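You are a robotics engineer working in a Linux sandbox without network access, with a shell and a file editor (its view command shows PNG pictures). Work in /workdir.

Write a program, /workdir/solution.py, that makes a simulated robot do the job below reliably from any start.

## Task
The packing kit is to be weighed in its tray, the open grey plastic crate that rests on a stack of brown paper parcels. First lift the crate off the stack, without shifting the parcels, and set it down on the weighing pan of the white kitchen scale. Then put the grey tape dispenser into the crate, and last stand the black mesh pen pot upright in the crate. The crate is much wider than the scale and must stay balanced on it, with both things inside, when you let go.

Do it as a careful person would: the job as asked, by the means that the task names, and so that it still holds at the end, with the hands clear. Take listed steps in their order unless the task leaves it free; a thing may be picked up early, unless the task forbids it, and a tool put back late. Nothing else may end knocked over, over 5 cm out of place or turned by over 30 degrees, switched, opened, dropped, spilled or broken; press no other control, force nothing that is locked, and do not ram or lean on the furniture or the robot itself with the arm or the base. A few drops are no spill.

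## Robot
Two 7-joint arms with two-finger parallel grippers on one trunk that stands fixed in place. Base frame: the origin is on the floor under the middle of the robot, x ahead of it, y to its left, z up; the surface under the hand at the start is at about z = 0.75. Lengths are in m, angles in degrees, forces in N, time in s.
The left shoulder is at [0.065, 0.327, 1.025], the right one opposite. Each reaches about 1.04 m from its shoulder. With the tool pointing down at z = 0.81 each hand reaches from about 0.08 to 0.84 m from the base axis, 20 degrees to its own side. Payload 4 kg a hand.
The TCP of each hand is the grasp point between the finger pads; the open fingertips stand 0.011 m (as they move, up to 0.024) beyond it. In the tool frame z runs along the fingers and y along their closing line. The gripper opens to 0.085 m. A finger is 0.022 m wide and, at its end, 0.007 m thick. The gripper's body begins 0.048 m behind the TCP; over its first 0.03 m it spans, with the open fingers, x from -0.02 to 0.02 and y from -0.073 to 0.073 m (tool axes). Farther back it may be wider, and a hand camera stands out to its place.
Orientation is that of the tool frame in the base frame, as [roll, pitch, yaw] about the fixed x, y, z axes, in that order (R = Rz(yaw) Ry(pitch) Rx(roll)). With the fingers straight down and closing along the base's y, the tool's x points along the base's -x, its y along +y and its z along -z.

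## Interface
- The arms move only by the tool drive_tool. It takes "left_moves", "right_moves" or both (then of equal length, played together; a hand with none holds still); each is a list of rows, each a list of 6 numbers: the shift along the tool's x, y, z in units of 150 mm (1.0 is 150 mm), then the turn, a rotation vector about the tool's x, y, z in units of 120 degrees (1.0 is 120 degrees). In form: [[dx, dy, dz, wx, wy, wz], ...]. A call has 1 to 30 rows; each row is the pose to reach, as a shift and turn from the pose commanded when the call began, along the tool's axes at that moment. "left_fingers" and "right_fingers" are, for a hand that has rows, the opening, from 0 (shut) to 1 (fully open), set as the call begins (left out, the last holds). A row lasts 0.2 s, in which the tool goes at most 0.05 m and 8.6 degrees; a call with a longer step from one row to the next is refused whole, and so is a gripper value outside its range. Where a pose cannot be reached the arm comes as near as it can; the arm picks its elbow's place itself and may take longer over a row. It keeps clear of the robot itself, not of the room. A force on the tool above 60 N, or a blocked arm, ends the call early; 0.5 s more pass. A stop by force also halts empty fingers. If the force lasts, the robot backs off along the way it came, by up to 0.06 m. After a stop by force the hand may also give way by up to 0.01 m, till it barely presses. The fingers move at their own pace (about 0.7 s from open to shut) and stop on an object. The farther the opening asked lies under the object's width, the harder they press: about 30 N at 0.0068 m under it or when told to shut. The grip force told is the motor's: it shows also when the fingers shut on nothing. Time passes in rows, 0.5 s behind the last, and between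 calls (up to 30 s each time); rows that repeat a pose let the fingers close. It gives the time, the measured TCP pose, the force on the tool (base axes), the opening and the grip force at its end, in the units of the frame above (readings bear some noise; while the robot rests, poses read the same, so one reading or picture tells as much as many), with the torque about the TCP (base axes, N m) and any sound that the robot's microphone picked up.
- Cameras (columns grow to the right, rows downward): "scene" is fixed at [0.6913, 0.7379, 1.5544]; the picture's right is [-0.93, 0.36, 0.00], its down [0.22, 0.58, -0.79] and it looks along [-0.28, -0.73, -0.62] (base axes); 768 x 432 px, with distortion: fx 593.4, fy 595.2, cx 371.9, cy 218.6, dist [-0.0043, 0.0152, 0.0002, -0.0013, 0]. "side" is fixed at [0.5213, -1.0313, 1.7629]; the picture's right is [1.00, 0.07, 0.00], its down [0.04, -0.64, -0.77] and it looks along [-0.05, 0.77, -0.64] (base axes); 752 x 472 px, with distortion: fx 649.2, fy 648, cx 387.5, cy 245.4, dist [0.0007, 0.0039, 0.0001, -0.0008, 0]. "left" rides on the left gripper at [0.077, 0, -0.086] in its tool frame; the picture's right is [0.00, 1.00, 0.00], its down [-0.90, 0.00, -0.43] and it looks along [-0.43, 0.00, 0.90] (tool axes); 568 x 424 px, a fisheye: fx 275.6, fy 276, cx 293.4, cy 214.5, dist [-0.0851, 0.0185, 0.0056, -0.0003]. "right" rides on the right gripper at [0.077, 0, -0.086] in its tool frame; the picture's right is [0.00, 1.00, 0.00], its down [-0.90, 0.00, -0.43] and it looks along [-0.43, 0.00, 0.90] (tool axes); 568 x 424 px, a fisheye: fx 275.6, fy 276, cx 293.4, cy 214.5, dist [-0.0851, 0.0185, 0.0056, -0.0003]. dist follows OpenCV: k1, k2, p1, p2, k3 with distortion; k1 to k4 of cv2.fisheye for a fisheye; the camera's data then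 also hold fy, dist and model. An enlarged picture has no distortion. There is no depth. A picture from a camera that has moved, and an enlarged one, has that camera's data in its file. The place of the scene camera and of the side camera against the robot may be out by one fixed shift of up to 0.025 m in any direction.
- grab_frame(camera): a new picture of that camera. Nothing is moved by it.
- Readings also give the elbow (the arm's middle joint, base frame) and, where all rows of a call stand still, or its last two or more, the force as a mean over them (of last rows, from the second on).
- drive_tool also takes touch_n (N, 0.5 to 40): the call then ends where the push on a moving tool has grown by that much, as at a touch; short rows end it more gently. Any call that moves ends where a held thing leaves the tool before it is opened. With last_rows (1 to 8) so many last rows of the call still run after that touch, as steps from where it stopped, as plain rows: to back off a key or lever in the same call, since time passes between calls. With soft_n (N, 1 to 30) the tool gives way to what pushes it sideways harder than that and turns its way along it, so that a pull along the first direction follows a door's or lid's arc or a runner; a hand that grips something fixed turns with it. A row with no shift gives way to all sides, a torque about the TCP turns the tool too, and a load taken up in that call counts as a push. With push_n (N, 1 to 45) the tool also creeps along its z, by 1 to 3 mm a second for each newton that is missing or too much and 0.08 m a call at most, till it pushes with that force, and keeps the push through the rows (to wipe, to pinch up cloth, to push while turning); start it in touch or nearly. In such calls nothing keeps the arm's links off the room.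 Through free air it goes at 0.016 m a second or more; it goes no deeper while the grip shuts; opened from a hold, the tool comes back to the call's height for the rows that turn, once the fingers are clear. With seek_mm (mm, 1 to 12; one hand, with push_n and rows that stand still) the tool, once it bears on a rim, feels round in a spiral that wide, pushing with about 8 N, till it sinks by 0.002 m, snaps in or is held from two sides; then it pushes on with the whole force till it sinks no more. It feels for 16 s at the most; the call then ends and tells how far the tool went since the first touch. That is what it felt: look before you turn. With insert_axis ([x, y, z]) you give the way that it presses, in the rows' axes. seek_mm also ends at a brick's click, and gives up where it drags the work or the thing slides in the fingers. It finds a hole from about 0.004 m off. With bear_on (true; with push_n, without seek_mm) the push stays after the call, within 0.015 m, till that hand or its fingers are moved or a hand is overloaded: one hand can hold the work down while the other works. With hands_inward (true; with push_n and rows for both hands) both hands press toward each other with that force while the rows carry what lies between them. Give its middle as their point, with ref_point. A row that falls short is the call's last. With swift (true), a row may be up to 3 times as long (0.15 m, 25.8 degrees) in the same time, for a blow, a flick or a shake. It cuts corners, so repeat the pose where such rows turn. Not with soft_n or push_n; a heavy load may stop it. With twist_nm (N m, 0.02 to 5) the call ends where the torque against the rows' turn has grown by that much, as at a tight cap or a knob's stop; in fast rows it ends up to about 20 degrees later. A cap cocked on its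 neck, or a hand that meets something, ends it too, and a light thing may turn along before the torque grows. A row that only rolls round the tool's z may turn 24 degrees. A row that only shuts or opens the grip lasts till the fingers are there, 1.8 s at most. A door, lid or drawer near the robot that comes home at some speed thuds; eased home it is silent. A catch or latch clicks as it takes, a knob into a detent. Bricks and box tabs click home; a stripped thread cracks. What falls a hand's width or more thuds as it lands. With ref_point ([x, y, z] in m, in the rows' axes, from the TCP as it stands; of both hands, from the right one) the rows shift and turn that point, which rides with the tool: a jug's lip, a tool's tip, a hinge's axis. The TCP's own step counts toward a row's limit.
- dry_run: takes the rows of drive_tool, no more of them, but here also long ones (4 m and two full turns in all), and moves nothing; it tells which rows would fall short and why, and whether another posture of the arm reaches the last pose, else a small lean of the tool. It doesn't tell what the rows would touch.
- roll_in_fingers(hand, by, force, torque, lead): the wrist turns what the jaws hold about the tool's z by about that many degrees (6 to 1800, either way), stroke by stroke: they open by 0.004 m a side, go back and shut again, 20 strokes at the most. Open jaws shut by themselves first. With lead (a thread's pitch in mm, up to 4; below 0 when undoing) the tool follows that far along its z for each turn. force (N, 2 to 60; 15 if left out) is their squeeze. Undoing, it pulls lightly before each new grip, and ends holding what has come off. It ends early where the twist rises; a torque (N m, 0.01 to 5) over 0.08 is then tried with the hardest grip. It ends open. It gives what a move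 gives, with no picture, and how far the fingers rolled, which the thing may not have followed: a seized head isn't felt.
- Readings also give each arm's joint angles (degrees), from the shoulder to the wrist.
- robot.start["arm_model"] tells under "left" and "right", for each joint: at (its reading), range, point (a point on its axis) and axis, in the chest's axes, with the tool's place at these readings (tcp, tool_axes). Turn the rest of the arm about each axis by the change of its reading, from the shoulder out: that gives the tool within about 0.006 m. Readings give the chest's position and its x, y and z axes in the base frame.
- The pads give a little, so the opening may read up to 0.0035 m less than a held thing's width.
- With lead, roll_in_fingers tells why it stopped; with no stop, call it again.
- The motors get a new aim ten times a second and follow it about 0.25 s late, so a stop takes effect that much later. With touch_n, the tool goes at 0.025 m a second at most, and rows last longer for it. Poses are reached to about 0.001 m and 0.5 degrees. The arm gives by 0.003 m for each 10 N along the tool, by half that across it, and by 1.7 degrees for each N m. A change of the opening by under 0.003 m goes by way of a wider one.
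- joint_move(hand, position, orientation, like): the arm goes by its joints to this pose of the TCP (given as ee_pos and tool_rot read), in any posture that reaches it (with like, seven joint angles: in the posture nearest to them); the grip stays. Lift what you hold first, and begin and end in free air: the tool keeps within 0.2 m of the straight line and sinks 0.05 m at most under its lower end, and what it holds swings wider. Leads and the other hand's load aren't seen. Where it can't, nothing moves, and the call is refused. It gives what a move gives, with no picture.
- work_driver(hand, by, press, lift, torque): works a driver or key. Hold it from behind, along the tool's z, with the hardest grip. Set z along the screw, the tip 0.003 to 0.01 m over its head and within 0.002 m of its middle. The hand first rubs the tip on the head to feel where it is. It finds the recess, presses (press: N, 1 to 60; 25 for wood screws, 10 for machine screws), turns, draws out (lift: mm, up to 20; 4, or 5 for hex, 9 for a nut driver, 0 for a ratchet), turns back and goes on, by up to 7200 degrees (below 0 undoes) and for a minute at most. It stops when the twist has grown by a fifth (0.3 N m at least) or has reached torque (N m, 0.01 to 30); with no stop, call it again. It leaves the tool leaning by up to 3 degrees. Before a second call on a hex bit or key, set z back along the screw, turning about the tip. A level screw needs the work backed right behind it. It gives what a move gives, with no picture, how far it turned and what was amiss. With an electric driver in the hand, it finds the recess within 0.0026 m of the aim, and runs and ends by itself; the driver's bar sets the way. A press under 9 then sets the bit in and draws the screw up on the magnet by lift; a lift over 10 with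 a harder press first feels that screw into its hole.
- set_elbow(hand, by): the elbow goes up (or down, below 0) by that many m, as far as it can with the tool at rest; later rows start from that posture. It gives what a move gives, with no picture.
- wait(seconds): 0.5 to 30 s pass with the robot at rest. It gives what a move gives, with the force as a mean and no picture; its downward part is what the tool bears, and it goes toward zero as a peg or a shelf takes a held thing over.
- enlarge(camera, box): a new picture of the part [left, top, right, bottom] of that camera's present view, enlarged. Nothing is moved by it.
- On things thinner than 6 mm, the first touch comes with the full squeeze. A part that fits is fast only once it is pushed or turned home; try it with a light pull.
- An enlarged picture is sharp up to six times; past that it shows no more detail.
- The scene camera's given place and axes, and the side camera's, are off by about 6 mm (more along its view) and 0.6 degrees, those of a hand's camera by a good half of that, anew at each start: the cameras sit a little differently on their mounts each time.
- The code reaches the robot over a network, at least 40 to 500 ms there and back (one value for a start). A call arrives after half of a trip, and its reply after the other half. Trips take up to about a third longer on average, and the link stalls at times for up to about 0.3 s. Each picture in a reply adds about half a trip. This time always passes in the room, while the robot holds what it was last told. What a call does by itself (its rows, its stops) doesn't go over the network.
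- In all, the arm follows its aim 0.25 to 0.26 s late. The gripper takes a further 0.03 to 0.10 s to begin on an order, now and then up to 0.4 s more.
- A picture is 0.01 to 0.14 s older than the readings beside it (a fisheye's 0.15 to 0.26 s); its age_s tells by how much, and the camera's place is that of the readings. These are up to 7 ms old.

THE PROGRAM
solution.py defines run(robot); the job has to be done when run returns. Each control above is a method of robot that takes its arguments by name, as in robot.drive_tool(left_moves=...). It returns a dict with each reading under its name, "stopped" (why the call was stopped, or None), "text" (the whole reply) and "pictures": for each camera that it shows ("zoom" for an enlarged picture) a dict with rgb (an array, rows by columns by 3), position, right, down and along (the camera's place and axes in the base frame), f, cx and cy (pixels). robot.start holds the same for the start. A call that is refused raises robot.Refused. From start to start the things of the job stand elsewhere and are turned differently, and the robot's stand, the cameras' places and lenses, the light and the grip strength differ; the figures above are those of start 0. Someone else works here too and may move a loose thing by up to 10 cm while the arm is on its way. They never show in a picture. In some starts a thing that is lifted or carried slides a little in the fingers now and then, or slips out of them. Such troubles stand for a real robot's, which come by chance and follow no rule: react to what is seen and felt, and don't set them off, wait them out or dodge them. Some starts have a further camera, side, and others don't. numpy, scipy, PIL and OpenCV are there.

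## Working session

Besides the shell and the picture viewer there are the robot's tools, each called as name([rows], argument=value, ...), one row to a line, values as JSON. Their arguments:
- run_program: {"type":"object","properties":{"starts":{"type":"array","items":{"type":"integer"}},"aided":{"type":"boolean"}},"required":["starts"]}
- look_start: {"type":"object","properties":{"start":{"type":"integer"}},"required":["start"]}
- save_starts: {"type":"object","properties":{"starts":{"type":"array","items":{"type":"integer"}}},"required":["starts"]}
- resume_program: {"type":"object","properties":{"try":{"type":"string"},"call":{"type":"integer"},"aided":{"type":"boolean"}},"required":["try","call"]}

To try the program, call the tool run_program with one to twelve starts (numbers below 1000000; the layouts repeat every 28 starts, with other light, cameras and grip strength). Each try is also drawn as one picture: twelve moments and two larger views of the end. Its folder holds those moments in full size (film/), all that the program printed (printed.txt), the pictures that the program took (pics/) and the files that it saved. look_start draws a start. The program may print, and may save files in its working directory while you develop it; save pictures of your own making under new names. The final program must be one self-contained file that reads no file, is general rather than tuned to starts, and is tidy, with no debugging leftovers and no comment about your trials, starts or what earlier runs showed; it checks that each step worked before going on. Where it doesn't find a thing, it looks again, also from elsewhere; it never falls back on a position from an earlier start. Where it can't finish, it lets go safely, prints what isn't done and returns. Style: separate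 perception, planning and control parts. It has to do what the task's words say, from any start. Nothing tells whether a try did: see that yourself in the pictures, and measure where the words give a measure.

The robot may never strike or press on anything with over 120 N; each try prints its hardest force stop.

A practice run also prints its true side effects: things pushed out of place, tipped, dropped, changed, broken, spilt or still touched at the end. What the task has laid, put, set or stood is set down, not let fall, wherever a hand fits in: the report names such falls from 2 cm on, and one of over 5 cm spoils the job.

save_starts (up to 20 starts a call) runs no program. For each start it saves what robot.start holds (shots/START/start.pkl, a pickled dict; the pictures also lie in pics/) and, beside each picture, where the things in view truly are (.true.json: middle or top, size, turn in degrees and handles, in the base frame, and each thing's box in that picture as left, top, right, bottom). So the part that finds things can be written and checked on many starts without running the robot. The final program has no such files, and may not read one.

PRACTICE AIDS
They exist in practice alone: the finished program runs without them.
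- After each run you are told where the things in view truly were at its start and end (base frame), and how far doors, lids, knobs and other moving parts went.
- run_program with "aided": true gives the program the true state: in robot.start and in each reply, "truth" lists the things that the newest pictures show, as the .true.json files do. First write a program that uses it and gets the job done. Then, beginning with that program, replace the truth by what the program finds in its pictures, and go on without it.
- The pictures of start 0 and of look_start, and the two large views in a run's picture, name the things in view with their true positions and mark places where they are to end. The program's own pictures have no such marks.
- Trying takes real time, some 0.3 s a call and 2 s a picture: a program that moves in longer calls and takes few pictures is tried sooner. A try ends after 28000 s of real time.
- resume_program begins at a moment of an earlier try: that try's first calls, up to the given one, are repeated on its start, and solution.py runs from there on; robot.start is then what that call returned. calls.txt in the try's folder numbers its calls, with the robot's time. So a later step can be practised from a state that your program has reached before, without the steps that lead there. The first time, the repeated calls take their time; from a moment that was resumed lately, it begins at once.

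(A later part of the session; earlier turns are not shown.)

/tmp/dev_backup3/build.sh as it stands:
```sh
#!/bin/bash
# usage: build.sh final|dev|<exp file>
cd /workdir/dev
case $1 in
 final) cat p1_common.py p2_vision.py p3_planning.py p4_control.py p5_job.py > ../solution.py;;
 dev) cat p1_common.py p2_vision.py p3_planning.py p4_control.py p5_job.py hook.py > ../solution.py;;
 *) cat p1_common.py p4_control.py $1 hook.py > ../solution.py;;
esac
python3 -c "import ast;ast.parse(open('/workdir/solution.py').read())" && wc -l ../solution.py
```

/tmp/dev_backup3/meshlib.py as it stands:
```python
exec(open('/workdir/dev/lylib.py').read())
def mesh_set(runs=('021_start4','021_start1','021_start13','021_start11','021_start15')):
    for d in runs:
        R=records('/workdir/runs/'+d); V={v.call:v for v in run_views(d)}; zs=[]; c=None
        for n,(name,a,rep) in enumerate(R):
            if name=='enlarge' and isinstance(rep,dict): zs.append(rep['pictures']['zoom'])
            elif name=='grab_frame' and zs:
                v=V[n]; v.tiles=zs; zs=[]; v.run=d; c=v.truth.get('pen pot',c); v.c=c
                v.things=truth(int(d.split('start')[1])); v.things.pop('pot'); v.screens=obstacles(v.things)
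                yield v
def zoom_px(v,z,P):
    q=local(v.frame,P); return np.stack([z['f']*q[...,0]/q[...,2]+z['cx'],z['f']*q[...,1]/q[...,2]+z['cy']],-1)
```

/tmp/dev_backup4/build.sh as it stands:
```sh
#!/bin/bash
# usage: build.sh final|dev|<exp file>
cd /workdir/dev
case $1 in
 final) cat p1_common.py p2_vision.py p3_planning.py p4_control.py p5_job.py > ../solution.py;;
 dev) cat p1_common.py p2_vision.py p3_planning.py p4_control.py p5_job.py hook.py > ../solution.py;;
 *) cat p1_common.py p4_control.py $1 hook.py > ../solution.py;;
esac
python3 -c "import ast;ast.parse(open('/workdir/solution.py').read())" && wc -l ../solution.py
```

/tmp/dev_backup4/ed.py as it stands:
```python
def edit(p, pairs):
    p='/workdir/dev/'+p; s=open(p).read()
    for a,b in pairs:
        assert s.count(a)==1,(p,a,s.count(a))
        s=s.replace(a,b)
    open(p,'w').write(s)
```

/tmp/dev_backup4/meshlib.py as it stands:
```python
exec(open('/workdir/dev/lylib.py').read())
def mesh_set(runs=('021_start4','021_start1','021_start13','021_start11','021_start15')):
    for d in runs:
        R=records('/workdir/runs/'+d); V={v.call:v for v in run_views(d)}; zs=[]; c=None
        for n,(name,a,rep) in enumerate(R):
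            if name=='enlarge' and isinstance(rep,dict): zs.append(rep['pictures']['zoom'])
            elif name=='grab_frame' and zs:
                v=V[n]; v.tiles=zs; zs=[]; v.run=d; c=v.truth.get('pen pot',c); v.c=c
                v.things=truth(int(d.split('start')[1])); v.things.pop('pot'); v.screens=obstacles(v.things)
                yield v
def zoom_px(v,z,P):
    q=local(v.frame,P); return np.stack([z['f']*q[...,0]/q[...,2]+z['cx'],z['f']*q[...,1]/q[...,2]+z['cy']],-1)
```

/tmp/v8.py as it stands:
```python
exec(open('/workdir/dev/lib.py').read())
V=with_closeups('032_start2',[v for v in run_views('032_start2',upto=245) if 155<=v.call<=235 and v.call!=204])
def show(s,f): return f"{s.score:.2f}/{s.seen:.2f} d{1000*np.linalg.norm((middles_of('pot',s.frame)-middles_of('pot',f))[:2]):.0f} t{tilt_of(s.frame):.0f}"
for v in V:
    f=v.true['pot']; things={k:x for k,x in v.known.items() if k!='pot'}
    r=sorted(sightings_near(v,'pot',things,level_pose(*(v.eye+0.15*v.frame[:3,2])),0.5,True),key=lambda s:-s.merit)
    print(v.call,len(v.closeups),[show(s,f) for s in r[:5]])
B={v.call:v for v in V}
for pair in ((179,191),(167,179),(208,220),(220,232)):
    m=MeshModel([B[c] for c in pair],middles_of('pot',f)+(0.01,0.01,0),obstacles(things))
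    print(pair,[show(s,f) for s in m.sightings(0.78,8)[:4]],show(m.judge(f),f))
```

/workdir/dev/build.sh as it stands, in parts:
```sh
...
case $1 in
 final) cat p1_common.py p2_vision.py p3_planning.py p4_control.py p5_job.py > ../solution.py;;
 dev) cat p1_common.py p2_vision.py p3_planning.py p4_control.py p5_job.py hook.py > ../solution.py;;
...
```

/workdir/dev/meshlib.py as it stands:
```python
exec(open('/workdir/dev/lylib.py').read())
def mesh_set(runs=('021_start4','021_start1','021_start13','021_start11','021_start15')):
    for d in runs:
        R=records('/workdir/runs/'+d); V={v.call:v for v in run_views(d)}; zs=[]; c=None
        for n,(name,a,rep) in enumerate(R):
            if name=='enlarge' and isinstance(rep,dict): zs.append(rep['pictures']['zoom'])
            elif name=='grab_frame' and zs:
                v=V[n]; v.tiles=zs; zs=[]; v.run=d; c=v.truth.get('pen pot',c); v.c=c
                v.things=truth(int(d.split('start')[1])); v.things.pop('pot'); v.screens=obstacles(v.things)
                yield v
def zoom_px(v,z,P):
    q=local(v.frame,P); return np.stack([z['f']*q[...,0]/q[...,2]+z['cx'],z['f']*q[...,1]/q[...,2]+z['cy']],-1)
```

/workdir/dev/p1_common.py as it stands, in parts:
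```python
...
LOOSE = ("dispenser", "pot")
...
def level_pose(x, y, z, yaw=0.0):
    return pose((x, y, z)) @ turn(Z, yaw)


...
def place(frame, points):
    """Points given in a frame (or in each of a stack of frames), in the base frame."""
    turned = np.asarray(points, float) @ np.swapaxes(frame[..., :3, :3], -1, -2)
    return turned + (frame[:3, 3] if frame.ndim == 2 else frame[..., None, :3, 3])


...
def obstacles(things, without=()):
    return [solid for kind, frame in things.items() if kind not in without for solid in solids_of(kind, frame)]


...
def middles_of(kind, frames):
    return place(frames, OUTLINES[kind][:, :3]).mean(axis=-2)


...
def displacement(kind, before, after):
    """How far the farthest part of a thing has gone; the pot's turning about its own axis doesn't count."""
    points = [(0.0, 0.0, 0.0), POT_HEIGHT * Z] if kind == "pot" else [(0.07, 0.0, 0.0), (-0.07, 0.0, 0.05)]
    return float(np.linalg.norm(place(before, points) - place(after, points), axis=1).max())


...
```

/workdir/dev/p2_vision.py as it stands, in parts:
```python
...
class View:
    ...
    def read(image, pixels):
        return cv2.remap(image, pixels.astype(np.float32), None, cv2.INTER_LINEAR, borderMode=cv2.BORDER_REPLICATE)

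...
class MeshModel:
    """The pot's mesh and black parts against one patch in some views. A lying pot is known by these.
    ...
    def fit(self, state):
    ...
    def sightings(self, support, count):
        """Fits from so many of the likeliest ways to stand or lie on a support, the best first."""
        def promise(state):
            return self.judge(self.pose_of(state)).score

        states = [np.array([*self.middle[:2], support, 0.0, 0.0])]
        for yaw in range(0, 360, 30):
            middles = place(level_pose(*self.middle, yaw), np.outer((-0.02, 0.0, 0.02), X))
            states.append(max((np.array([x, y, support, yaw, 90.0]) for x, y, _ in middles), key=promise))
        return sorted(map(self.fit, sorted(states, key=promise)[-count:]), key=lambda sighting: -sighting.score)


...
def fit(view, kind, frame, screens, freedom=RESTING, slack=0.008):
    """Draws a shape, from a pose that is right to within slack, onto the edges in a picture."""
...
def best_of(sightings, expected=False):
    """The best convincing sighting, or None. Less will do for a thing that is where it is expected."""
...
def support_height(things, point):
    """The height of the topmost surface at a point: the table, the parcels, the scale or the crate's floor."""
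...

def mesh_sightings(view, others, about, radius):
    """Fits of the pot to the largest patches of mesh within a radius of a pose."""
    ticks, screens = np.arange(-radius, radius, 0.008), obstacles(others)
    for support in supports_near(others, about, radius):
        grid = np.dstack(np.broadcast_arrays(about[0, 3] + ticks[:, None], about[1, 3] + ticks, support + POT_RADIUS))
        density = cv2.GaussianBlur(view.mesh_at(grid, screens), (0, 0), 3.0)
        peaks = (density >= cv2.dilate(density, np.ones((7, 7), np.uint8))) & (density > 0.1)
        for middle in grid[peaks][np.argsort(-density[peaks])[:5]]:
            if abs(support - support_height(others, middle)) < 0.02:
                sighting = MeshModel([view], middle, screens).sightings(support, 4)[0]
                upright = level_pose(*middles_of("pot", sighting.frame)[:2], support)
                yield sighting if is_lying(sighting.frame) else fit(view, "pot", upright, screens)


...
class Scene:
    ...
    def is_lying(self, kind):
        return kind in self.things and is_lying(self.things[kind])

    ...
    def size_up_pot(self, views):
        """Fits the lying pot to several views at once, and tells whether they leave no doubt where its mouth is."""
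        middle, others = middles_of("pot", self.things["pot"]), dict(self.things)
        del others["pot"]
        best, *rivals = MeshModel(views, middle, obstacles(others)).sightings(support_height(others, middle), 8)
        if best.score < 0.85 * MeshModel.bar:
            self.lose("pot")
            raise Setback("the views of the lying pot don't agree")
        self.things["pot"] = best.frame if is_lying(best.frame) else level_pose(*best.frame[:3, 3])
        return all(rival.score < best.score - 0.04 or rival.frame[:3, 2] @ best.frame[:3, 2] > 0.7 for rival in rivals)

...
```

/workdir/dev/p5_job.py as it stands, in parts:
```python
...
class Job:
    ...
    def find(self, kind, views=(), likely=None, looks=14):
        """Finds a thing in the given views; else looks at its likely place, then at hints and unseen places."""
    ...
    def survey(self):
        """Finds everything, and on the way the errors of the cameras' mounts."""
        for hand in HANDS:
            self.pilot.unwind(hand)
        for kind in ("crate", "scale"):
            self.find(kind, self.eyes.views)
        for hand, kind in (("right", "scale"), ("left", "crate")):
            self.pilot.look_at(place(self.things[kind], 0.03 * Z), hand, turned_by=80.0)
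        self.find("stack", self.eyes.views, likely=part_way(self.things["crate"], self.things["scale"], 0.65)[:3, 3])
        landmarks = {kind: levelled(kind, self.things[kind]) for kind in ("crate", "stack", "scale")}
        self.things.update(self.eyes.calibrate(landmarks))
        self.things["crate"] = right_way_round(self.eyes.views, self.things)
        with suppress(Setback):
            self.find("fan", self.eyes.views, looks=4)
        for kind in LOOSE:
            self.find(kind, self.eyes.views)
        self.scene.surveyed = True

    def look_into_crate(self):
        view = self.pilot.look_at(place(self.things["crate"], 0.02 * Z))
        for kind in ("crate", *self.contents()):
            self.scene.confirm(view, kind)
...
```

```bash
cd /workdir/dev; cat t_mesh.py | head -40; (timeout 560 python3 t_mesh.py > /tmp/mesh_before.txt 2>&1); tail -12 /tmp/mesh_before.txt | cut -c1-200
```

```text
exec(open('/workdir/dev/meshlib.py').read())
def mesh_views():
    for v in mesh_set():
        v.closeups=[Closeup(v,z) for z in v.tiles]; yield v
def show(v,s,mid):
    z=unit(mid-v.eye); x=unit(np.cross(v.frame[:3,1],z)); y=np.cross(z,x); t=np.linspace(-.09,.09,150); P=mid+t[None,:,None]*x+t[:,None,None]*y
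    im=cv2.remap(v.picture['rgb'][...,::-1].copy(),v.project(P).astype(np.float32),None,cv2.INTER_CUBIC); im=(255*(im/255.)**0.7).astype(np.uint8)
    m=v.mesh_at(P,v.screens); im[...,1]=np.clip(im[...,1]+50*(m>0),0,255); im[...,0]=np.clip(im[...,0]+90*(m==0),0,255)
    if s is not None:
        o=OUTLINES['pot'][:,:3]; d=place(s.frame,o)-v.eye; uv=np.stack([d@x,d@y],1)/(d@z)[:,None]*np.linalg.norm(mid-v.eye)
        for p,q in zip((uv+.09)/.18*149,o): cv2.circle(im,tuple(np.round(p).astype(int)),1,(0,0,255) if q[2] else (0,255,255),-1)
    return im


AXIS={('4',137):90,('4',54):-90,('1',-176):-72,('13',-117):-90,('11',60):90,('15',-174):-90}
if __name__=='__main__':
  for v in mesh_views():
    mid=np.array(v.c['centre']); t=time.time(); v.things['pot']=pose(mid)
    S=list(sightings_near(v,'pot',v.things,level_pose(*(v.eye+0.15*v.frame[:3,2])),0.5,True)); t=time.time()-t
    near=lambda s: np.linalg.norm((middles_of('pot',s.frame)-mid)[:2])
    def f(L):
        L=[s for s in L if s.seen>0.15]
        if not L: return '-'
        s=max(L,key=lambda s:s.merit); return f"{s.score:.2f}/{s.seen:.2f}"+(f"@{near(s)*1000:.0f}" if near(s)<0.05 else '')
    tr=MeshModel.pose_of([*mid[:2],0.75,v.c['yaw']+AXIS[v.run[9:],int(v.c['yaw'])],v.c['tilt']]); tr=shifted(tr,mid-middles_of('pot',tr)); M=MeshModel([v],mid,v.screens)
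    print(v.run[9:],v.call,'true',f([s for s in S if is_lying(s.frame) and near(s)<0.05]),'false lying',f([s for s in S if is_lying(s.frame) and near(s)>=0.05]),'upright',f([s for s in S if not is_lying(s.frame)]),
      'judge',*[f"{M.judge(shifted(tr,d)).score:.2f}" for d in (0*X,.01*X,.01*Y,.025*X,.025*Y)],f"{t:.1f}s")
13 75 true 0.70/1.00@6 false lying - upright 0.35/0.18 judge 0.52 0.27 0.46 0.14 0.15 2.7s
13 85 true 0.84/1.00@4 false lying - upright 0.31/0.16@22 judge 0.73 0.32 0.62 0.04 0.27 2.2s
11 36 true 0.65/0.94@0 false lying - upright - judge 0.65 0.40 0.38 0.01 0.05 2.0s
11 46 true 0.57/1.00@2 false lying - upright - judge 0.56 0.15 0.33 0.07 0.05 2.2s
11 56 true 0.55/1.00@2 false lying - upright 0.34/0.17@21 judge 0.53 0.25 0.34 0.03 0.06 2.3s
11 66 true - false lying - upright 0.31/0.15@39 judge 0.31 -0.08 0.29 -0.26 0.12 1.7s
11 75 true 0.61/1.00@3 false lying - upright - judge 0.61 0.21 0.44 -0.03 0.20 1.9s
15 40 true 0.79/0.96@3 false lying - upright - judge 0.72 0.53 0.60 0.27 0.25 3.7s
15 50 true - false lying - upright - judge 0.67 0.42 0.52 0.18 0.31 1.9s
15 60 true 0.71/0.99@3 false lying 0.06/1.00 upright 0.34/0.17 judge 0.67 0.46 0.50 0.22 0.19 4.3s
15 70 true - false lying - upright 0.43/0.17 judge 0.57 0.30 0.57 0.07 0.41 1.4s
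15 83 true 0.80/1.00@0 false lying 0.05/1.00 upright 0.30/0.15@25 judge 0.79 0.57 0.62 0.32 0.36 2.8s
```

```bash
cd /workdir/dev; cat > /tmp/e4.py <<'EOF'
exec(open('ed.py').read())
edit('p2_vision.py', [
('''        states = [np.array([*self.middle[:2], support, 0.0, 0.0])]
        for yaw in range(0, 360, 30):
            middles = place(level_pose(*self.middle, yaw), np.outer((-0.02, 0.0, 0.02), X))
            states.append(max((np.array([x, y, support, yaw, 90.0]) for x, y, _ in middles), key=promise))
        return sorted(''', '''        def likeliest(yaw, tilt, along, across):
            middles = place(level_pose(*self.middle, yaw), list(product(along, across, [0.0])))
            return max((np.array([x, y, support, yaw, tilt]) for x, y, _ in middles), key=promise)

        ticks = np.linspace(-0.04, 0.04, 5)
        states = [likeliest(0.0, 0.0, ticks, ticks)] + [likeliest(yaw, 90.0, ticks[1:-1], [0.0])
                                                        for yaw in range(0, 360, 30)]
        return sorted('''),
('''                sighting = MeshModel([view], middle, screens).sightings(support, 4)[0]
                upright = level_pose(*middles_of("pot", sighting.frame)[:2], support)
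                yield sighting if is_lying(sighting.frame) else fit(view, "pot", upright, screens)
''', '''                yield stood_on(support, MeshModel([view], middle, screens).sightings(support, 4)[0], view, screens)
'''),
('''def mesh_sightings(''', '''def stood_on(support, by_mesh, view, screens):
    """A sighting of the pot by its mesh as it is, if it lies; else set level and made exact by its edges."""
    if is_lying(by_mesh.frame):
        return by_mesh
    by_edges = fit(view, "pot", level_pose(*middles_of("pot", by_mesh.frame)[:2], support), screens)
    if best_of([by_edges], expected=True) and displacement("pot", by_mesh.frame, by_edges.frame) < 0.015:
        return replace(by_edges, score=max(by_edges.score, by_mesh.score), seen=by_mesh.seen)
    return by_edges


def mesh_sightings('''),
('''        best, *rivals = MeshModel(views, middle, obstacles(others)).sightings(support_height(others, middle), 8)
''', '''        support, screens = support_height(others, middle), obstacles(others)
        best, *rivals = MeshModel(views, middle, screens).sightings(support, 8)
'''),
('''        self.things["pot"] = best.frame if is_lying(best.frame) else level_pose(*best.frame[:3, 3])
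''', '''        self.things["pot"] = stood_on(support, best, views[-1], screens).frame
'''),
])
EOF
python3 /tmp/e4.py; sed -i 's/+(0.01,0.01,0),obstacles/+(0.04,0.02,0),obstacles/' /tmp/v8.py; (timeout 560 python3 t_mesh.py > /tmp/mesh_after.txt 2>&1 &) ; python3 /tmp/v8.py; sleep 45; diff <(cut -d' ' -f1-9 /tmp/mesh_before.txt) <(cut -d' ' -f1-9 /tmp/mesh_after.txt)
```

```text
155 9 ['0.80/1.00 d1 t0', '0.60/0.30 d1 t0', '0.37/0.19 d462 t0', '0.30/0.15 d335 t0', '0.28/0.14 d417 t0']
167 9 ['0.55/0.27 d1 t0', '0.39/0.19 d458 t0', '0.26/0.13 d324 t0', '0.26/0.13 d314 t0', '0.24/0.12 d50 t0']
179 9 ['0.84/0.94 d1 t0', '0.67/0.34 d1 t0', '0.39/0.19 d460 t0', '0.34/0.17 d333 t0', '0.29/0.11 d130 t0']
191 9 ['0.52/1.00 d400 t84', '0.49/0.25 d1 t0', '0.32/0.16 d503 t0', '0.35/0.10 d334 t0', '0.25/0.12 d76 t0']
208 9 ['0.82/0.98 d1 t0', '0.61/0.31 d1 t0', '0.51/0.13 d419 t0', '0.31/0.15 d330 t0', '0.24/0.12 d326 t0']
220 9 ['0.59/1.00 d439 t79', '0.53/0.26 d2 t0', '0.31/0.16 d507 t0', '0.31/0.15 d433 t0', '0.27/0.14 d510 t0']
232 9 ['0.60/0.30 d1 t0', '0.34/0.17 d427 t0', '0.32/0.16 d496 t0', '0.28/0.14 d16 t0', '0.28/0.13 d334 t0']
(179, 191) ['0.76/0.88 d1 t0', '0.47/0.85 d38 t54', '0.46/0.84 d39 t55', '0.41/0.86 d49 t54'] 0.75/0.87 d0 t0
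(167, 179) ['0.83/1.00 d1 t1', '0.48/0.82 d47 t54', '0.45/0.78 d45 t90', '0.45/0.78 d45 t90'] 0.79/1.00 d0 t0
(208, 220) ['0.74/0.83 d2 t1', '0.40/0.87 d47 t54', '0.35/0.80 d43 t104', '0.35/0.80 d43 t104'] 0.72/0.82 d0 t0
(220, 232) ['0.64/0.48 d2 t0', '0.39/0.86 d48 t59', '0.36/0.85 d47 t58', '0.35/0.86 d63 t59'] 0.58/0.51 d0 t0
1,29d0
< 4 36 true 0.86/1.00@4 false lying 0.70/0.45 upright 0.49/0.24
< 4 46 true 0.83/1.00@8 false lying - upright 0.36/0.18
< 4 56 true 0.88/0.74@7 false lying 0.42/0.68 upright 0.46/0.23
< 4 66 true 0.86/1.00@7 false lying - upright 0.48/0.24
< 4 76 true 0.61/1.00@12 false lying - upright 0.42/0.21
< 4 86 true 0.62/1.00@2 false lying - upright -
< 1 34 true 0.73/1.00@5 false lying - upright -
< 1 44 true 0.65/1.00@1 false lying - upright -
< 1 54 true 0.63/1.00@1 false lying - upright 0.30/0.15
< 1 64 true 0.57/1.00@16 false lying - upright 0.44/0.17
< 1 74 true 0.74/1.00@21 false lying - upright -
< 1 87 true 0.72/0.90@9 false lying 0.25/1.00 upright 0.40/0.20
< 1 100 true 0.61/1.00@9 false lying - upright -
< 13 35 true 0.79/1.00@1 false lying - upright -
< 13 45 true 0.65/1.00@2 false lying - upright 0.31/0.15@12
< 13 55 true 0.67/1.00@2 false lying - upright -
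< 13 65 true 0.78/1.00@3 false lying 0.63/0.76 upright 0.31/0.15@15
< 13 75 true 0.70/1.00@6 false lying - upright 0.35/0.18
< 13 85 true 0.84/1.00@4 false lying - upright 0.31/0.16@22
< 11 36 true 0.65/0.94@0 false lying - upright -
< 11 46 true 0.57/1.00@2 false lying - upright -
< 11 56 true 0.55/1.00@2 false lying - upright 0.34/0.17@21
< 11 66 true - false lying - upright 0.31/0.15@39
< 11 75 true 0.61/1.00@3 false lying - upright -
< 15 40 true 0.79/0.96@3 false lying - upright -
< 15 50 true - false lying - upright -
< 15 60 true 0.71/0.99@3 false lying 0.06/1.00 upright 0.34/0.17
< 15 70 true - false lying - upright 0.43/0.17
< 15 83 true 0.80/1.00@0 false lying 0.05/1.00 upright 0.30/0.15@25
```

```bash
sleep 60; diff <(cut -d' ' -f1-9 /tmp/mesh_before.txt) <(cut -d' ' -f1-9 /tmp/mesh_after.txt) | grep '^>' | head -20; wc -l /tmp/mesh_after.txt
```

```text
29 /tmp/mesh_after.txt
```

```bash
cd /workdir/dev; cat > /tmp/e5.py <<'EOF'
exec(open('ed.py').read())
edit('p5_job.py', [
('''        for kind in LOOSE:
            self.find(kind, self.eyes.views)
        self.scene.surveyed = True
''', '''        for kind in LOOSE:
            try:
                self.find(kind, self.eyes.views, looks=6)
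            except Setback:
                self.scene.lost[kind] = self.things["scale"]    # a lost thing gets the closer search
        self.scene.surveyed = True
'''),
])
EOF
python3 /tmp/e5.py; ./build.sh dev
```

```text
2264 ../solution.py
```

run_program(starts=[112,113,114,115,116,117,118,119], aided=true)

```text
start 112: the program ran to its end; ended at 358 s after 115 calls; force stops 0; side effects: none; picture: runs/033_start112/film.png
truly, at the start (base frame, m): delivery crate middle [0.41, 0.25, 0.92], turned -90.0 degrees; kitchen scale pan top [0.458, -0.15, 0.768], turned -90.0 degrees; tape dispenser middle [0.324, -0.349, 0.786], turned 23.0 degrees; crate top [0.41, 0.25, 0.872], turned -90.0 degrees; pen pot middle [0.771, 0.115, 0.799], turned -28.0 degrees; wrapped pack of box blanks middle [0.41, 0.25, 0.832], turned -90.0 degrees; wrapped pack of box blanks middle [0.41, 0.25, 0.777], turned -90.0 degrees; kitchen scale middle [0.44, -0.15, 0.759], turned -90.0 degrees; kitchen scale tare button middle [0.354, -0.205, 0.769], slid to -0.0 (shut 0.0, open 0.002); desk fan vanes middle [0.793, -0.14, 1.015], turned to -0.0 degrees (shut 0.0, open 180.0); top green box blank tuck flap middle [0.598, 0.313, 0.758], turned to -0.1 degrees (shut 90.0, open 0.0); green box blank tuck flap middle [0.595, 0.319, 0.754], turned to 0.0 degrees (shut 90.0, open 0.0)
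truly, at the end (base frame, m): delivery crate middle [0.509, -0.15, 0.828], turned -81.0 degrees; kitchen scale pan top [0.458, -0.15, 0.768], turned -90.0 degrees; tape dispenser middle [0.468, -0.184, 0.816], turned 75.0 degrees; crate top [0.509, -0.15, 0.78], turned -81.0 degrees; pen pot middle [0.493, -0.048, 0.829], turned -32.0 degrees; ink pad middle [0.549, -0.555, 0.757], turned -90.0 degrees; marker pen middle [0.58, -0.67, 0.759], turned -2.0 degrees
truly, parts that move: kitchen scale tare button slides from 0 (shut) to 2 (open) mm: -0 at the start, -0 to -0 on the way, -0 at the end; desk fan vanes turns from 0 (shut) to 180 (open) degrees: -0 at the start, -0 to -0 on the way, -0 at the end; top green box blank tuck flap turns from 90 (shut) to 0 (open) degrees: -0.1 at the start, -0.1 to -0.1 on the way, -0.1 at the end; green box blank tuck flap turns from 90 (shut) to 0 (open) degrees: 0 at the start, 0 to 0 on the way, 0 at the end; desk fan speed dial turns from 0 (shut) to 120 (open) degrees: 0 at the start, 0 to 0 on the way, 0 at the end; ink pad lid turns from 0 (shut) to 180 (open) degrees: 180 at the start, 180 to 180 on the way, 180 at the end; top green box blank right dust flap turns from 90 (shut) to 0 (open) degrees: -0 at the start, -0 to -0 on the way, -0 at the end; green box blank right dust flap turns from 90 (shut) to 0 (open) degrees: -0 at the start, -0 to -0 on the way, -0 at the end
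The dispenser is set aside first.
Setback: the dispenser has moved.
Done: the kit stands in its crate on the scale.

start 113: the program ran to its end; ended at 349 s after 105 calls; force stops 0; side effects: none; picture: runs/033_start113/film.png
truly, at the start (base frame, m): delivery crate middle [0.46, 0.3, 0.92], turned -90.0 degrees; kitchen scale pan top [0.508, -0.1, 0.768], turned -90.0 degrees; tape dispenser middle [0.379, -0.492, 0.786], turned -178.0 degrees; crate top [0.46, 0.3, 0.872], turned -90.0 degrees; pen pot middle [0.69, 0.042, 0.799], turned 35.0 degrees; wrapped pack of box blanks middle [0.46, 0.3, 0.832], turned -90.0 degrees; wrapped pack of box blanks middle [0.46, 0.3, 0.777], turned -90.0 degrees; kitchen scale tare button middle [0.404, -0.155, 0.769], slid to -0.0 (shut 0.0, open 0.002); kitchen scale middle [0.49, -0.1, 0.759], turned -90.0 degrees
truly, at the end (base frame, m): delivery crate middle [0.558, -0.103, 0.828], turned -80.0 degrees; kitchen scale pan top [0.508, -0.1, 0.768], turned -90.0 degrees; tape dispenser middle [0.535, -0.137, 0.816], turned -180.0 degrees; crate top [0.558, -0.103, 0.78], turned -80.0 degrees; pen pot middle [0.516, -0.031, 0.829], turned 91.0 degrees; wrapped pack of box blanks middle [0.46, 0.3, 0.832], turned -90.0 degrees
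truly, parts that move: kitchen scale tare button slides from 0 (shut) to 2 (open) mm: -0 at the start, -0 to -0 on the way, -0 at the end; desk fan vanes turns from 0 (shut) to 180 (open) degrees: -0 at the start, -0 to -0 on the way, -0 at the end; desk fan speed dial turns from 0 (shut) to 120 (open) degrees: 0 at the start, 0 to 0 on the way, 0 at the end; top green box blank tuck flap turns from 90 (shut) to 0 (open) degrees: -0.1 at the start, -0.1 to -0.1 on the way, -0.1 at the end; green box blank tuck flap turns from 90 (shut) to 0 (open) degrees: 0 at the start, 0 to 0 on the way, 0 at the end; green box blank tuck flap turns from 90 (shut) to 0 (open) degrees: -0 at the start, -0 to -0 on the way, -0 at the end; top green box blank left dust flap turns from 90 (shut) to 0 (open) degrees: 0 at the start, 0 to 0 on the way, 0 at the end; top green box blank left back hook flap turns from 90 (shut) to 0 (open) degrees: -0 at the start, -0 to -0 on the way, -0 at the end
The pot is set aside first.
Setback: a finger met something on its way to the pot.
The pot is set aside first.
Setback: the pot has moved.
Done: the kit stands in its crate on the scale.

start 114: the program ran to its end; ended at 480 s after 150 calls; force stops 0; side effects: none; picture: runs/033_start114/film.png
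truly, at the start (base frame, m): delivery crate middle [0.41, 0.3, 0.92], turned -90.0 degrees; kitchen scale pan top [0.458, -0.1, 0.768], turned -90.0 degrees; tape dispenser middle [0.428, -0.451, 0.786], turned 53.0 degrees; crate top [0.41, 0.3, 0.872], turned -90.0 degrees; pen pot middle [0.65, 0.154, 0.799], turned 153.0 degrees; kitchen scale tare button middle [0.354, -0.155, 0.769], slid to -0.0 (shut 0.0, open 0.002); kitchen scale middle [0.44, -0.1, 0.759], turned -90.0 degrees; wrapped pack of box blanks middle [0.41, 0.3, 0.832], turned -90.0 degrees; desk fan vanes middle [0.793, -0.09, 1.015], turned to -0.0 degrees (shut 0.0, open 180.0); wrapped pack of box blanks middle [0.41, 0.3, 0.777], turned -90.0 degrees; order card middle [0.55, -0.35, 0.75], turned -88.0 degrees; rubber stamp middle [0.7, -0.32, 0.789], turned -90.0 degrees
truly, at the end (base frame, m): delivery crate middle [0.509, -0.097, 0.828], turned -80.0 degrees; kitchen scale pan top [0.458, -0.1, 0.768], turned -90.0 degrees; tape dispenser middle [0.469, -0.138, 0.816], turned 75.0 degrees; crate top [0.509, -0.097, 0.78], turned -80.0 degrees; pen pot middle [0.49, -0.01, 0.829], turned 172.0 degrees; wrapped pack of box blanks middle [0.41, 0.3, 0.832], turned -90.0 degrees; ink pad middle [0.549, -0.505, 0.757], turned -90.0 degrees; marker pen middle [0.58, -0.62, 0.759], turned -2.0 degrees; sponge middle [0.58, -0.72, 0.766]
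truly, parts that move: kitchen scale tare button slides from 0 (shut) to 2 (open) mm: -0 at the start, -0 to -0 on the way, -0 at the end; desk fan vanes turns from 0 (shut) to 180 (open) degrees: -0 at the start, -0 to -0 on the way, -0 at the end; desk fan speed dial turns from 0 (shut) to 120 (open) degrees: 0 at the start, 0 to 0 on the way, 0 at the end; top green box blank left dust flap turns from 90 (shut) to 0 (open) degrees: 0 at the start, 0 to 0 on the way, 0 at the end; top green box blank tuck flap turns from 90 (shut) to 0 (open) degrees: -0.1 at the start, -0.1 to -0.1 on the way, -0.1 at the end; top green box blank left back hook flap turns from 90 (shut) to 0 (open) degrees: -0 at the start, -0 to -0 on the way, -0 at the end; green box blank tuck flap turns from 90 (shut) to 0 (open) degrees: 0 at the start, 0 to 0 on the way, 0 at the end; green box blank left back hook flap turns from 90 (shut) to 0 (open) degrees: -0 at the start, -0 to -0 on the way, -0 at the end
The pot is set aside first.
Setback: the held thing slipped out of the fingers.
Setback: the held thing slipped out of the fingers.
Done: the kit stands in its crate on the scale.

start 115: the program ran to its end; ended at 325 s after 91 calls; force stops 0; side effects: none; picture: runs/033_start115/film.png
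truly, at the start (base frame, m): delivery crate middle [0.46, 0.35, 0.92], turned -90.0 degrees; kitchen scale pan top [0.508, -0.05, 0.768], turned -90.0 degrees; tape dispenser middle [0.504, -0.406, 0.786], turned 90.0 degrees; crate top [0.46, 0.35, 0.872], turned -90.0 degrees; pen pot middle [0.9, 0.179, 0.799], turned -75.0 degrees; wrapped pack of box blanks middle [0.46, 0.35, 0.832], turned -90.0 degrees; wrapped pack of box blanks middle [0.46, 0.35, 0.777], turned -90.0 degrees; kitchen scale tare button middle [0.404, -0.105, 0.769], slid to -0.0 (shut 0.0, open 0.002); kitchen scale middle [0.49, -0.05, 0.759], turned -90.0 degrees; top green box blank tuck flap middle [0.648, 0.413, 0.758], turned to -0.1 degrees (shut 90.0, open 0.0); green box blank tuck flap middle [0.645, 0.419, 0.754], turned to 0.0 degrees (shut 90.0, open 0.0); green box blank tuck flap middle [0.651, 0.426, 0.756], turned to -0.0 degrees (shut 90.0, open 0.0); desk fan vanes middle [0.843, -0.04, 1.015], turned to -0.0 degrees (shut 0.0, open 180.0); green box blank tuck flap middle [0.652, 0.446, 0.752], turned to 0.0 degrees (shut 90.0, open 0.0); top green box blank left dust flap middle [0.72, 0.325, 0.758], turned to 0.0 degrees (shut 90.0, open 0.0); top green box blank lid middle [0.718, 0.414, 0.758], turned to 0.0 degrees (shut 90.0, open 0.0)
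truly, at the end (base frame, m): delivery crate middle [0.559, -0.051, 0.828], turned -80.0 degrees; kitchen scale pan top [0.508, -0.05, 0.768], turned -90.0 degrees; tape dispenser middle [0.522, -0.09, 0.816], turned 90.0 degrees; crate top [0.559, -0.051, 0.78], turned -80.0 degrees; pen pot middle [0.523, 0.048, 0.829], turned -108.0 degrees; wrapped pack of box blanks middle [0.46, 0.35, 0.832], turned -90.0 degrees; wrapped pack of box blanks middle [0.46, 0.35, 0.777], turned -90.0 degrees
truly, parts that move: kitchen scale tare button slides from 0 (shut) to 2 (open) mm: -0 at the start, -0 to -0 on the way, -0 at the end; top green box blank tuck flap turns from 90 (shut) to 0 (open) degrees: -0.1 at the start, -0.1 to -0.1 on the way, -0.1 at the end; green box blank tuck flap turns from 90 (shut) to 0 (open) degrees: 0 at the start, 0 to 0 on the way, 0 at the end; green box blank tuck flap turns from 90 (shut) to 0 (open) degrees: -0 at the start, -0 to -0 on the way, -0 at the end; desk fan vanes turns from 0 (shut) to 180 (open) degrees: -0 at the start, -0 to -0 on the way, -0 at the end; green box blank tuck flap turns from 90 (shut) to 0 (open) degrees: 0 at the start, 0 to 0 on the way, 0 at the end; top green box blank left dust flap turns from 90 (shut) to 0 (open) degrees: 0 at the start, 0 to 0 on the way, 0 at the end; top green box blank lid turns from 90 (shut) to 0 (open) degrees: 0 at the start, 0 to 0 on the way, 0 at the end
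Done: the kit stands in its crate on the scale.

start 116: the program ran to its end; ended at 280 s after 73 calls; force stops 0; side effects: none; picture: runs/033_start116/film.png
truly, at the start (base frame, m): delivery crate middle [0.46, 0.3, 0.92], turned -90.0 degrees; kitchen scale pan top [0.508, -0.1, 0.768], turned -90.0 degrees; tape dispenser middle [0.389, -0.372, 0.786], turned 14.0 degrees; crate top [0.46, 0.3, 0.872], turned -90.0 degrees; pen pot middle [0.673, 0.058, 0.799], turned -135.0 degrees; wrapped pack of box blanks middle [0.46, 0.3, 0.832], turned -90.0 degrees; wrapped pack of box blanks middle [0.46, 0.3, 0.777], turned -90.0 degrees; kitchen scale tare button middle [0.404, -0.155, 0.769], slid to -0.0 (shut 0.0, open 0.002); kitchen scale middle [0.49, -0.1, 0.759], turned -90.0 degrees; desk fan vanes middle [0.843, -0.09, 1.015], turned to -0.0 degrees (shut 0.0, open 180.0)
truly, at the end (base frame, m): delivery crate middle [0.512, -0.107, 0.828], turned -80.0 degrees; kitchen scale pan top [0.508, -0.1, 0.768], turned -90.0 degrees; tape dispenser middle [0.389, -0.372, 0.786], turned 14.0 degrees; crate top [0.512, -0.107, 0.78], turned -80.0 degrees; pen pot middle [0.824, 0.129, 0.799], turned -174.0 degrees; wrapped pack of box blanks middle [0.46, 0.3, 0.832], turned -90.0 degrees
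truly, parts that move: kitchen scale tare button slides from 0 (shut) to 2 (open) mm: -0 at the start, -0 to 2 on the way, 2 at the end; desk fan vanes turns from 0 (shut) to 180 (open) degrees: -0 at the start, -0 to -0 on the way, -0 at the end; desk fan speed dial turns from 0 (shut) to 120 (open) degrees: 0 at the start, 0 to 0 on the way, 0 at the end; top green box blank tuck flap turns from 90 (shut) to 0 (open) degrees: -0.1 at the start, -0.1 to -0.1 on the way, -0.1 at the end; green box blank tuck flap turns from 90 (shut) to 0 (open) degrees: 0 at the start, 0 to 0 on the way, 0 at the end; top green box blank left dust flap turns from 90 (shut) to 0 (open) degrees: 0 at the start, 0 to 0 on the way, 0 at the end; top green box blank left back hook flap turns from 90 (shut) to 0 (open) degrees: -0 at the start, -0 to -0 on the way, -0 at the end; green box blank left back hook flap turns from 90 (shut) to 0 (open) degrees: -0 at the start, -0 to -0 on the way, -0 at the end
The pot is set aside first.
The crate has slipped from the left hand, which takes hold again.
Setback: the scale has moved.
Setback: there is no room for the crate on the scale.
Setback: there is no room for the crate on the scale.
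Setback: there is no room for the crate on the scale.
Setback: there is no room for the crate on the scale.
Setback: there is no room for the crate on the scale.
Setback: there is no room for the crate on the scale.
Not done: the crate isn't seen to be set down on the scale's pan; the tape dispenser isn't seen to be set down in the crate; the pen pot isn't seen to be stood upright in the crate.

start 117: the program ran to its end; ended at 339 s after 108 calls; force stops 0; side effects: none; picture: runs/033_start117/film.png
truly, at the start (base frame, m): delivery crate middle [0.51, 0.35, 0.92], turned -90.0 degrees; kitchen scale pan top [0.558, -0.05, 0.768], turned -90.0 degrees; tape dispenser middle [0.424, -0.535, 0.786], turned 100.0 degrees; crate top [0.51, 0.35, 0.872], turned -90.0 degrees; pen pot middle [0.83, 0.182, 0.799], turned -106.0 degrees; wrapped pack of box blanks middle [0.51, 0.35, 0.832], turned -90.0 degrees; kitchen scale tare button middle [0.454, -0.105, 0.769], slid to -0.0 (shut 0.0, open 0.002); wrapped pack of box blanks middle [0.51, 0.35, 0.777], turned -90.0 degrees
truly, at the end (base frame, m): delivery crate middle [0.614, -0.053, 0.828], turned -80.0 degrees; kitchen scale pan top [0.558, -0.05, 0.768], turned -90.0 degrees; tape dispenser middle [0.573, -0.09, 0.816], turned 105.0 degrees; crate top [0.614, -0.053, 0.78], turned -80.0 degrees; pen pot middle [0.652, 0.002, 0.829], turned -99.0 degrees; wrapped pack of box blanks middle [0.51, 0.35, 0.832], turned -90.0 degrees
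truly, parts that move: kitchen scale tare button slides from 0 (shut) to 2 (open) mm: -0 at the start, -0 to -0 on the way, -0 at the end; desk fan vanes turns from 0 (shut) to 180 (open) degrees: -0 at the start, -0 to -0 on the way, -0 at the end; top green box blank tuck flap turns from 90 (shut) to 0 (open) degrees: -0.1 at the start, -0.1 to -0.1 on the way, -0.1 at the end; green box blank tuck flap turns from 90 (shut) to 0 (open) degrees: 0 at the start, 0 to 0 on the way, 0 at the end; green box blank tuck flap turns from 90 (shut) to 0 (open) degrees: 0 at the start, 0 to 0 on the way, 0 at the end; top green box blank left dust flap turns from 90 (shut) to 0 (open) degrees: 0 at the start, 0 to 0 on the way, 0 at the end; top green box blank lid turns from 90 (shut) to 0 (open) degrees: 0 at the start, 0 to 0 on the way, 0 at the end; green box blank right dust flap turns from 90 (shut) to 0 (open) degrees: -0 at the start, -0 to -0 on the way, -0 at the end
Done: the kit stands in its crate on the scale.

start 118: the program did not end by itself; ended at 71 s after 11 calls; force stops 0; side effects: none; picture: runs/033_start118/film.png
truly, at the start (base frame, m): delivery crate middle [0.41, 0.3, 0.92], turned -90.0 degrees; kitchen scale pan top [0.458, -0.1, 0.768], turned -90.0 degrees; tape dispenser middle [0.397, -0.419, 0.786], turned -42.0 degrees; crate top [0.41, 0.3, 0.872], turned -90.0 degrees; pen pot middle [0.622, 0.171, 0.799], turned -18.0 degrees; wrapped pack of box blanks middle [0.41, 0.3, 0.832], turned -90.0 degrees; wrapped pack of box blanks middle [0.41, 0.3, 0.777], turned -90.0 degrees; kitchen scale middle [0.44, -0.1, 0.759], turned -90.0 degrees; top green box blank tuck flap middle [0.598, 0.363, 0.758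], turned to -0.1 degrees (shut 90.0, open 0.0); green box blank tuck flap middle [0.595, 0.369, 0.754], turned to 0.0 degrees (shut 90.0, open 0.0); desk fan vanes middle [0.793, -0.09, 1.015], turned to -0.0 degrees (shut 0.0, open 180.0); kitchen scale tare button middle [0.354, -0.155, 0.769], slid to -0.0 (shut 0.0, open 0.002); green box blank tuck flap middle [0.602, 0.396, 0.752], turned to 0.0 degrees (shut 90.0, open 0.0); top green box blank lid middle [0.668, 0.364, 0.758], turned to 0.0 degrees (shut 90.0, open 0.0); top green box blank left dust flap middle [0.67, 0.275, 0.758], turned to 0.0 degrees (shut 90.0, open 0.0); top green box blank right dust flap middle [0.667, 0.453, 0.758], turned to -0.0 degrees (shut 90.0, open 0.0)
truly, at the end (base frame, m): delivery crate middle [0.41, 0.3, 0.92], turned -90.0 degrees; kitchen scale pan top [0.458, -0.1, 0.768], turned -90.0 degrees; tape dispenser middle [0.397, -0.419, 0.786], turned -42.0 degrees; crate top [0.41, 0.3, 0.872], turned -90.0 degrees; pen pot middle [0.622, 0.171, 0.799], turned -18.0 degrees; wrapped pack of box blanks middle [0.41, 0.3, 0.832], turned -90.0 degrees; top green box blank left dust flap middle [0.67, 0.275, 0.758], turned to 0.0 degrees (shut 90.0, open 0.0); wrapped pack of box blanks middle [0.41, 0.3, 0.777], turned -90.0 degrees; top green box blank tuck flap middle [0.598, 0.363, 0.758], turned to -0.1 degrees (shut 90.0, open 0.0); green box blank tuck flap middle [0.595, 0.369, 0.754], turned to 0.0 degrees (shut 90.0, open 0.0); top green box blank lid middle [0.668, 0.364, 0.758], turned to 0.0 degrees (shut 90.0, open 0.0); top green box blank left back hook flap middle [0.758, 0.261, 0.758], turned to -0.0 degrees (shut 90.0, open 0.0); green box blank tuck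 flap middle [0.602, 0.396, 0.752], turned to 0.0 degrees (shut 90.0, open 0.0); green box blank left back hook flap middle [0.757, 0.27, 0.756], turned to -0.0 degrees (shut 90.0, open 0.0); desk fan vanes middle [0.793, -0.09, 1.015], turned to -0.0 degrees (shut 0.0, open 180.0); top green box blank back wall middle [0.762, 0.366, 0.758], turned to -0.0 degrees (shut 90.0, open 0.0)
truly, parts that move: top green box blank tuck flap turns from 90 (shut) to 0 (open) degrees: -0.1 at the start, -0.1 to -0.1 on the way, -0.1 at the end; green box blank tuck flap turns from 90 (shut) to 0 (open) degrees: 0 at the start, 0 to 0 on the way, 0 at the end; desk fan vanes turns from 0 (shut) to 180 (open) degrees: -0 at the start, -0 to -0 on the way, -0 at the end; kitchen scale tare button slides from 0 (shut) to 2 (open) mm: -0 at the start, -0 to -0 on the way, -0 at the end; green box blank tuck flap turns from 90 (shut) to 0 (open) degrees: 0 at the start, 0 to 0 on the way, 0 at the end; top green box blank lid turns from 90 (shut) to 0 (open) degrees: 0 at the start, 0 to 0 on the way, 0 at the end; top green box blank left dust flap turns from 90 (shut) to 0 (open) degrees: 0 at the start, 0 to 0 on the way, 0 at the end; top green box blank right dust flap turns from 90 (shut) to 0 (open) degrees: -0 at the start, -0 to -0 on the way, -0 at the end

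start 119: the program ran to its end; ended at 416 s after 124 calls; force stops 0; side effects: none; picture: runs/033_start119/film.png
truly, at the start (base frame, m): delivery crate middle [0.51, 0.25, 0.92], turned -90.0 degrees; kitchen scale pan top [0.558, -0.15, 0.768], turned -90.0 degrees; tape dispenser middle [0.485, -0.454, 0.786], turned 175.0 degrees; crate top [0.51, 0.25, 0.872], turned -90.0 degrees; pen pot middle [0.77, 0.066, 0.799], turned 53.0 degrees; wrapped pack of box blanks middle [0.51, 0.25, 0.832], turned -90.0 degrees; wrapped pack of box blanks middle [0.51, 0.25, 0.777], turned -90.0 degrees; kitchen scale tare button middle [0.454, -0.205, 0.769], slid to -0.0 (shut 0.0, open 0.002); kitchen scale middle [0.54, -0.15, 0.759], turned -90.0 degrees
truly, at the end (base frame, m): delivery crate middle [0.61, -0.151, 0.828], turned -81.0 degrees; kitchen scale pan top [0.558, -0.15, 0.768], turned -90.0 degrees; tape dispenser middle [0.569, -0.189, 0.816], turned 136.0 degrees; crate top [0.61, -0.151, 0.78], turned -81.0 degrees; pen pot middle [0.599, -0.074, 0.829], turned -37.0 degrees
truly, parts that move: kitchen scale tare button slides from 0 (shut) to 2 (open) mm: -0 at the start, -0 to -0 on the way, -0 at the end; desk fan vanes turns from 0 (shut) to 180 (open) degrees: -0 at the start, -0 to -0 on the way, -0 at the end; top green box blank tuck flap turns from 90 (shut) to 0 (open) degrees: -0.1 at the start, -0.1 to -0.1 on the way, -0.1 at the end; top green box blank left dust flap turns from 90 (shut) to 0 (open) degrees: 0 at the start, 0 to 0 on the way, 0 at the end; green box blank tuck flap turns from 90 (shut) to 0 (open) degrees: 0 at the start, 0 to 0 on the way, 0 at the end; top green box blank lid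 turns from 90 (shut) to 0 (open) degrees: 0 at the start, 0 to 0 on the way, 0 at the end; green box blank tuck flap turns from 90 (shut) to 0 (open) degrees: 0 at the start, 0 to 0 on the way, 0 at the end; top green box blank left back hook flap turns from 90 (shut) to 0 (open) degrees: -0 at the start, -0 to -0 on the way, -0 at the end
The pot is set aside first.
Setback: the pot has moved.
The pot is set aside first.
Done: the kit stands in its crate on the scale.
```

```bash
cd /workdir; ls; ls dev; ls runs | tail -20; cat dev/brief.sh; cat dev/build.sh
```

```text
dev
pics
runs
shots
solution.py
start0
brief.sh
build.sh
calls.py
cam.py
ed.py
exp1.py
exp_mesh.py
f_dispenser.png
f_pot.png
hook.py
lib.py
lylib.py
meshlib.py
mk_lying.py
p1_common.py
p2_vision.py
p3_planning.py
p4_control.py
p5_job.py
rec.py
s1.png
s2.png
sab.py
sab.sh
sheet.py
summ.py
t_a.py
t_aside.py
t_b.py
t_bare.py
t_c.py
t_crate.py
t_d.py
t_dims.py
t_disp.py
t_dist.py
t_e.py
t_false.py
t_fan.py
t_lying.py
t_mask.py
t_mesh.py
t_pick.py
t_plan.py
t_pot.py
t_rec.py
t_start.py
t_survey.py
xlib.py
027_start3
028_start13
028_start3
028_start7
029_start13
029_start5
030_start13
030_start16
031_start13
031_start5
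032_start13
032_start2
033_start112
033_start113
033_start114
033_start115
033_start116
033_start117
033_start118
033_start119
#!/bin/bash
# usage: brief.sh RUN [from [to]]  -- the main events of a run
grep -E "TRUE (pen|tape|deliv)|RAISED|set_down|take |SABOT|spot .*True|retake|heard|fall short|REFUSED|Error|is_still_there.*False" /workdir/runs/$1/log.txt | awk -v a=${2:-0} -v b=${3:-99999} '{n=substr($0,2,3)+0; if(n>=a && n<=b){ if($0~/RAISED/){k=$0; sub(/.*RAISED/,"",k); if(k==last) next; last=k} else last=""; print}}' | sed -E 's/ +/ /g; s/([0-9]\.[0-9]{3})[0-9]/\1/g; s/the commanded pose is now th//' | cut -c1-150
#!/bin/bash
# usage: build.sh final|dev|<exp file>
cd /workdir/dev
case $1 in
 final) cat p1_common.py p2_vision.py p3_planning.py p4_control.py p5_job.py > ../solution.py;;
 dev) cat p1_common.py p2_vision.py p3_planning.py p4_control.py p5_job.py hook.py > ../solution.py;;
 *) cat p1_common.py p4_control.py $1 hook.py > ../solution.py;;
esac
python3 -c "import ast;ast.parse(open('/workdir/solution.py').read())" && wc -l ../solution.py
```

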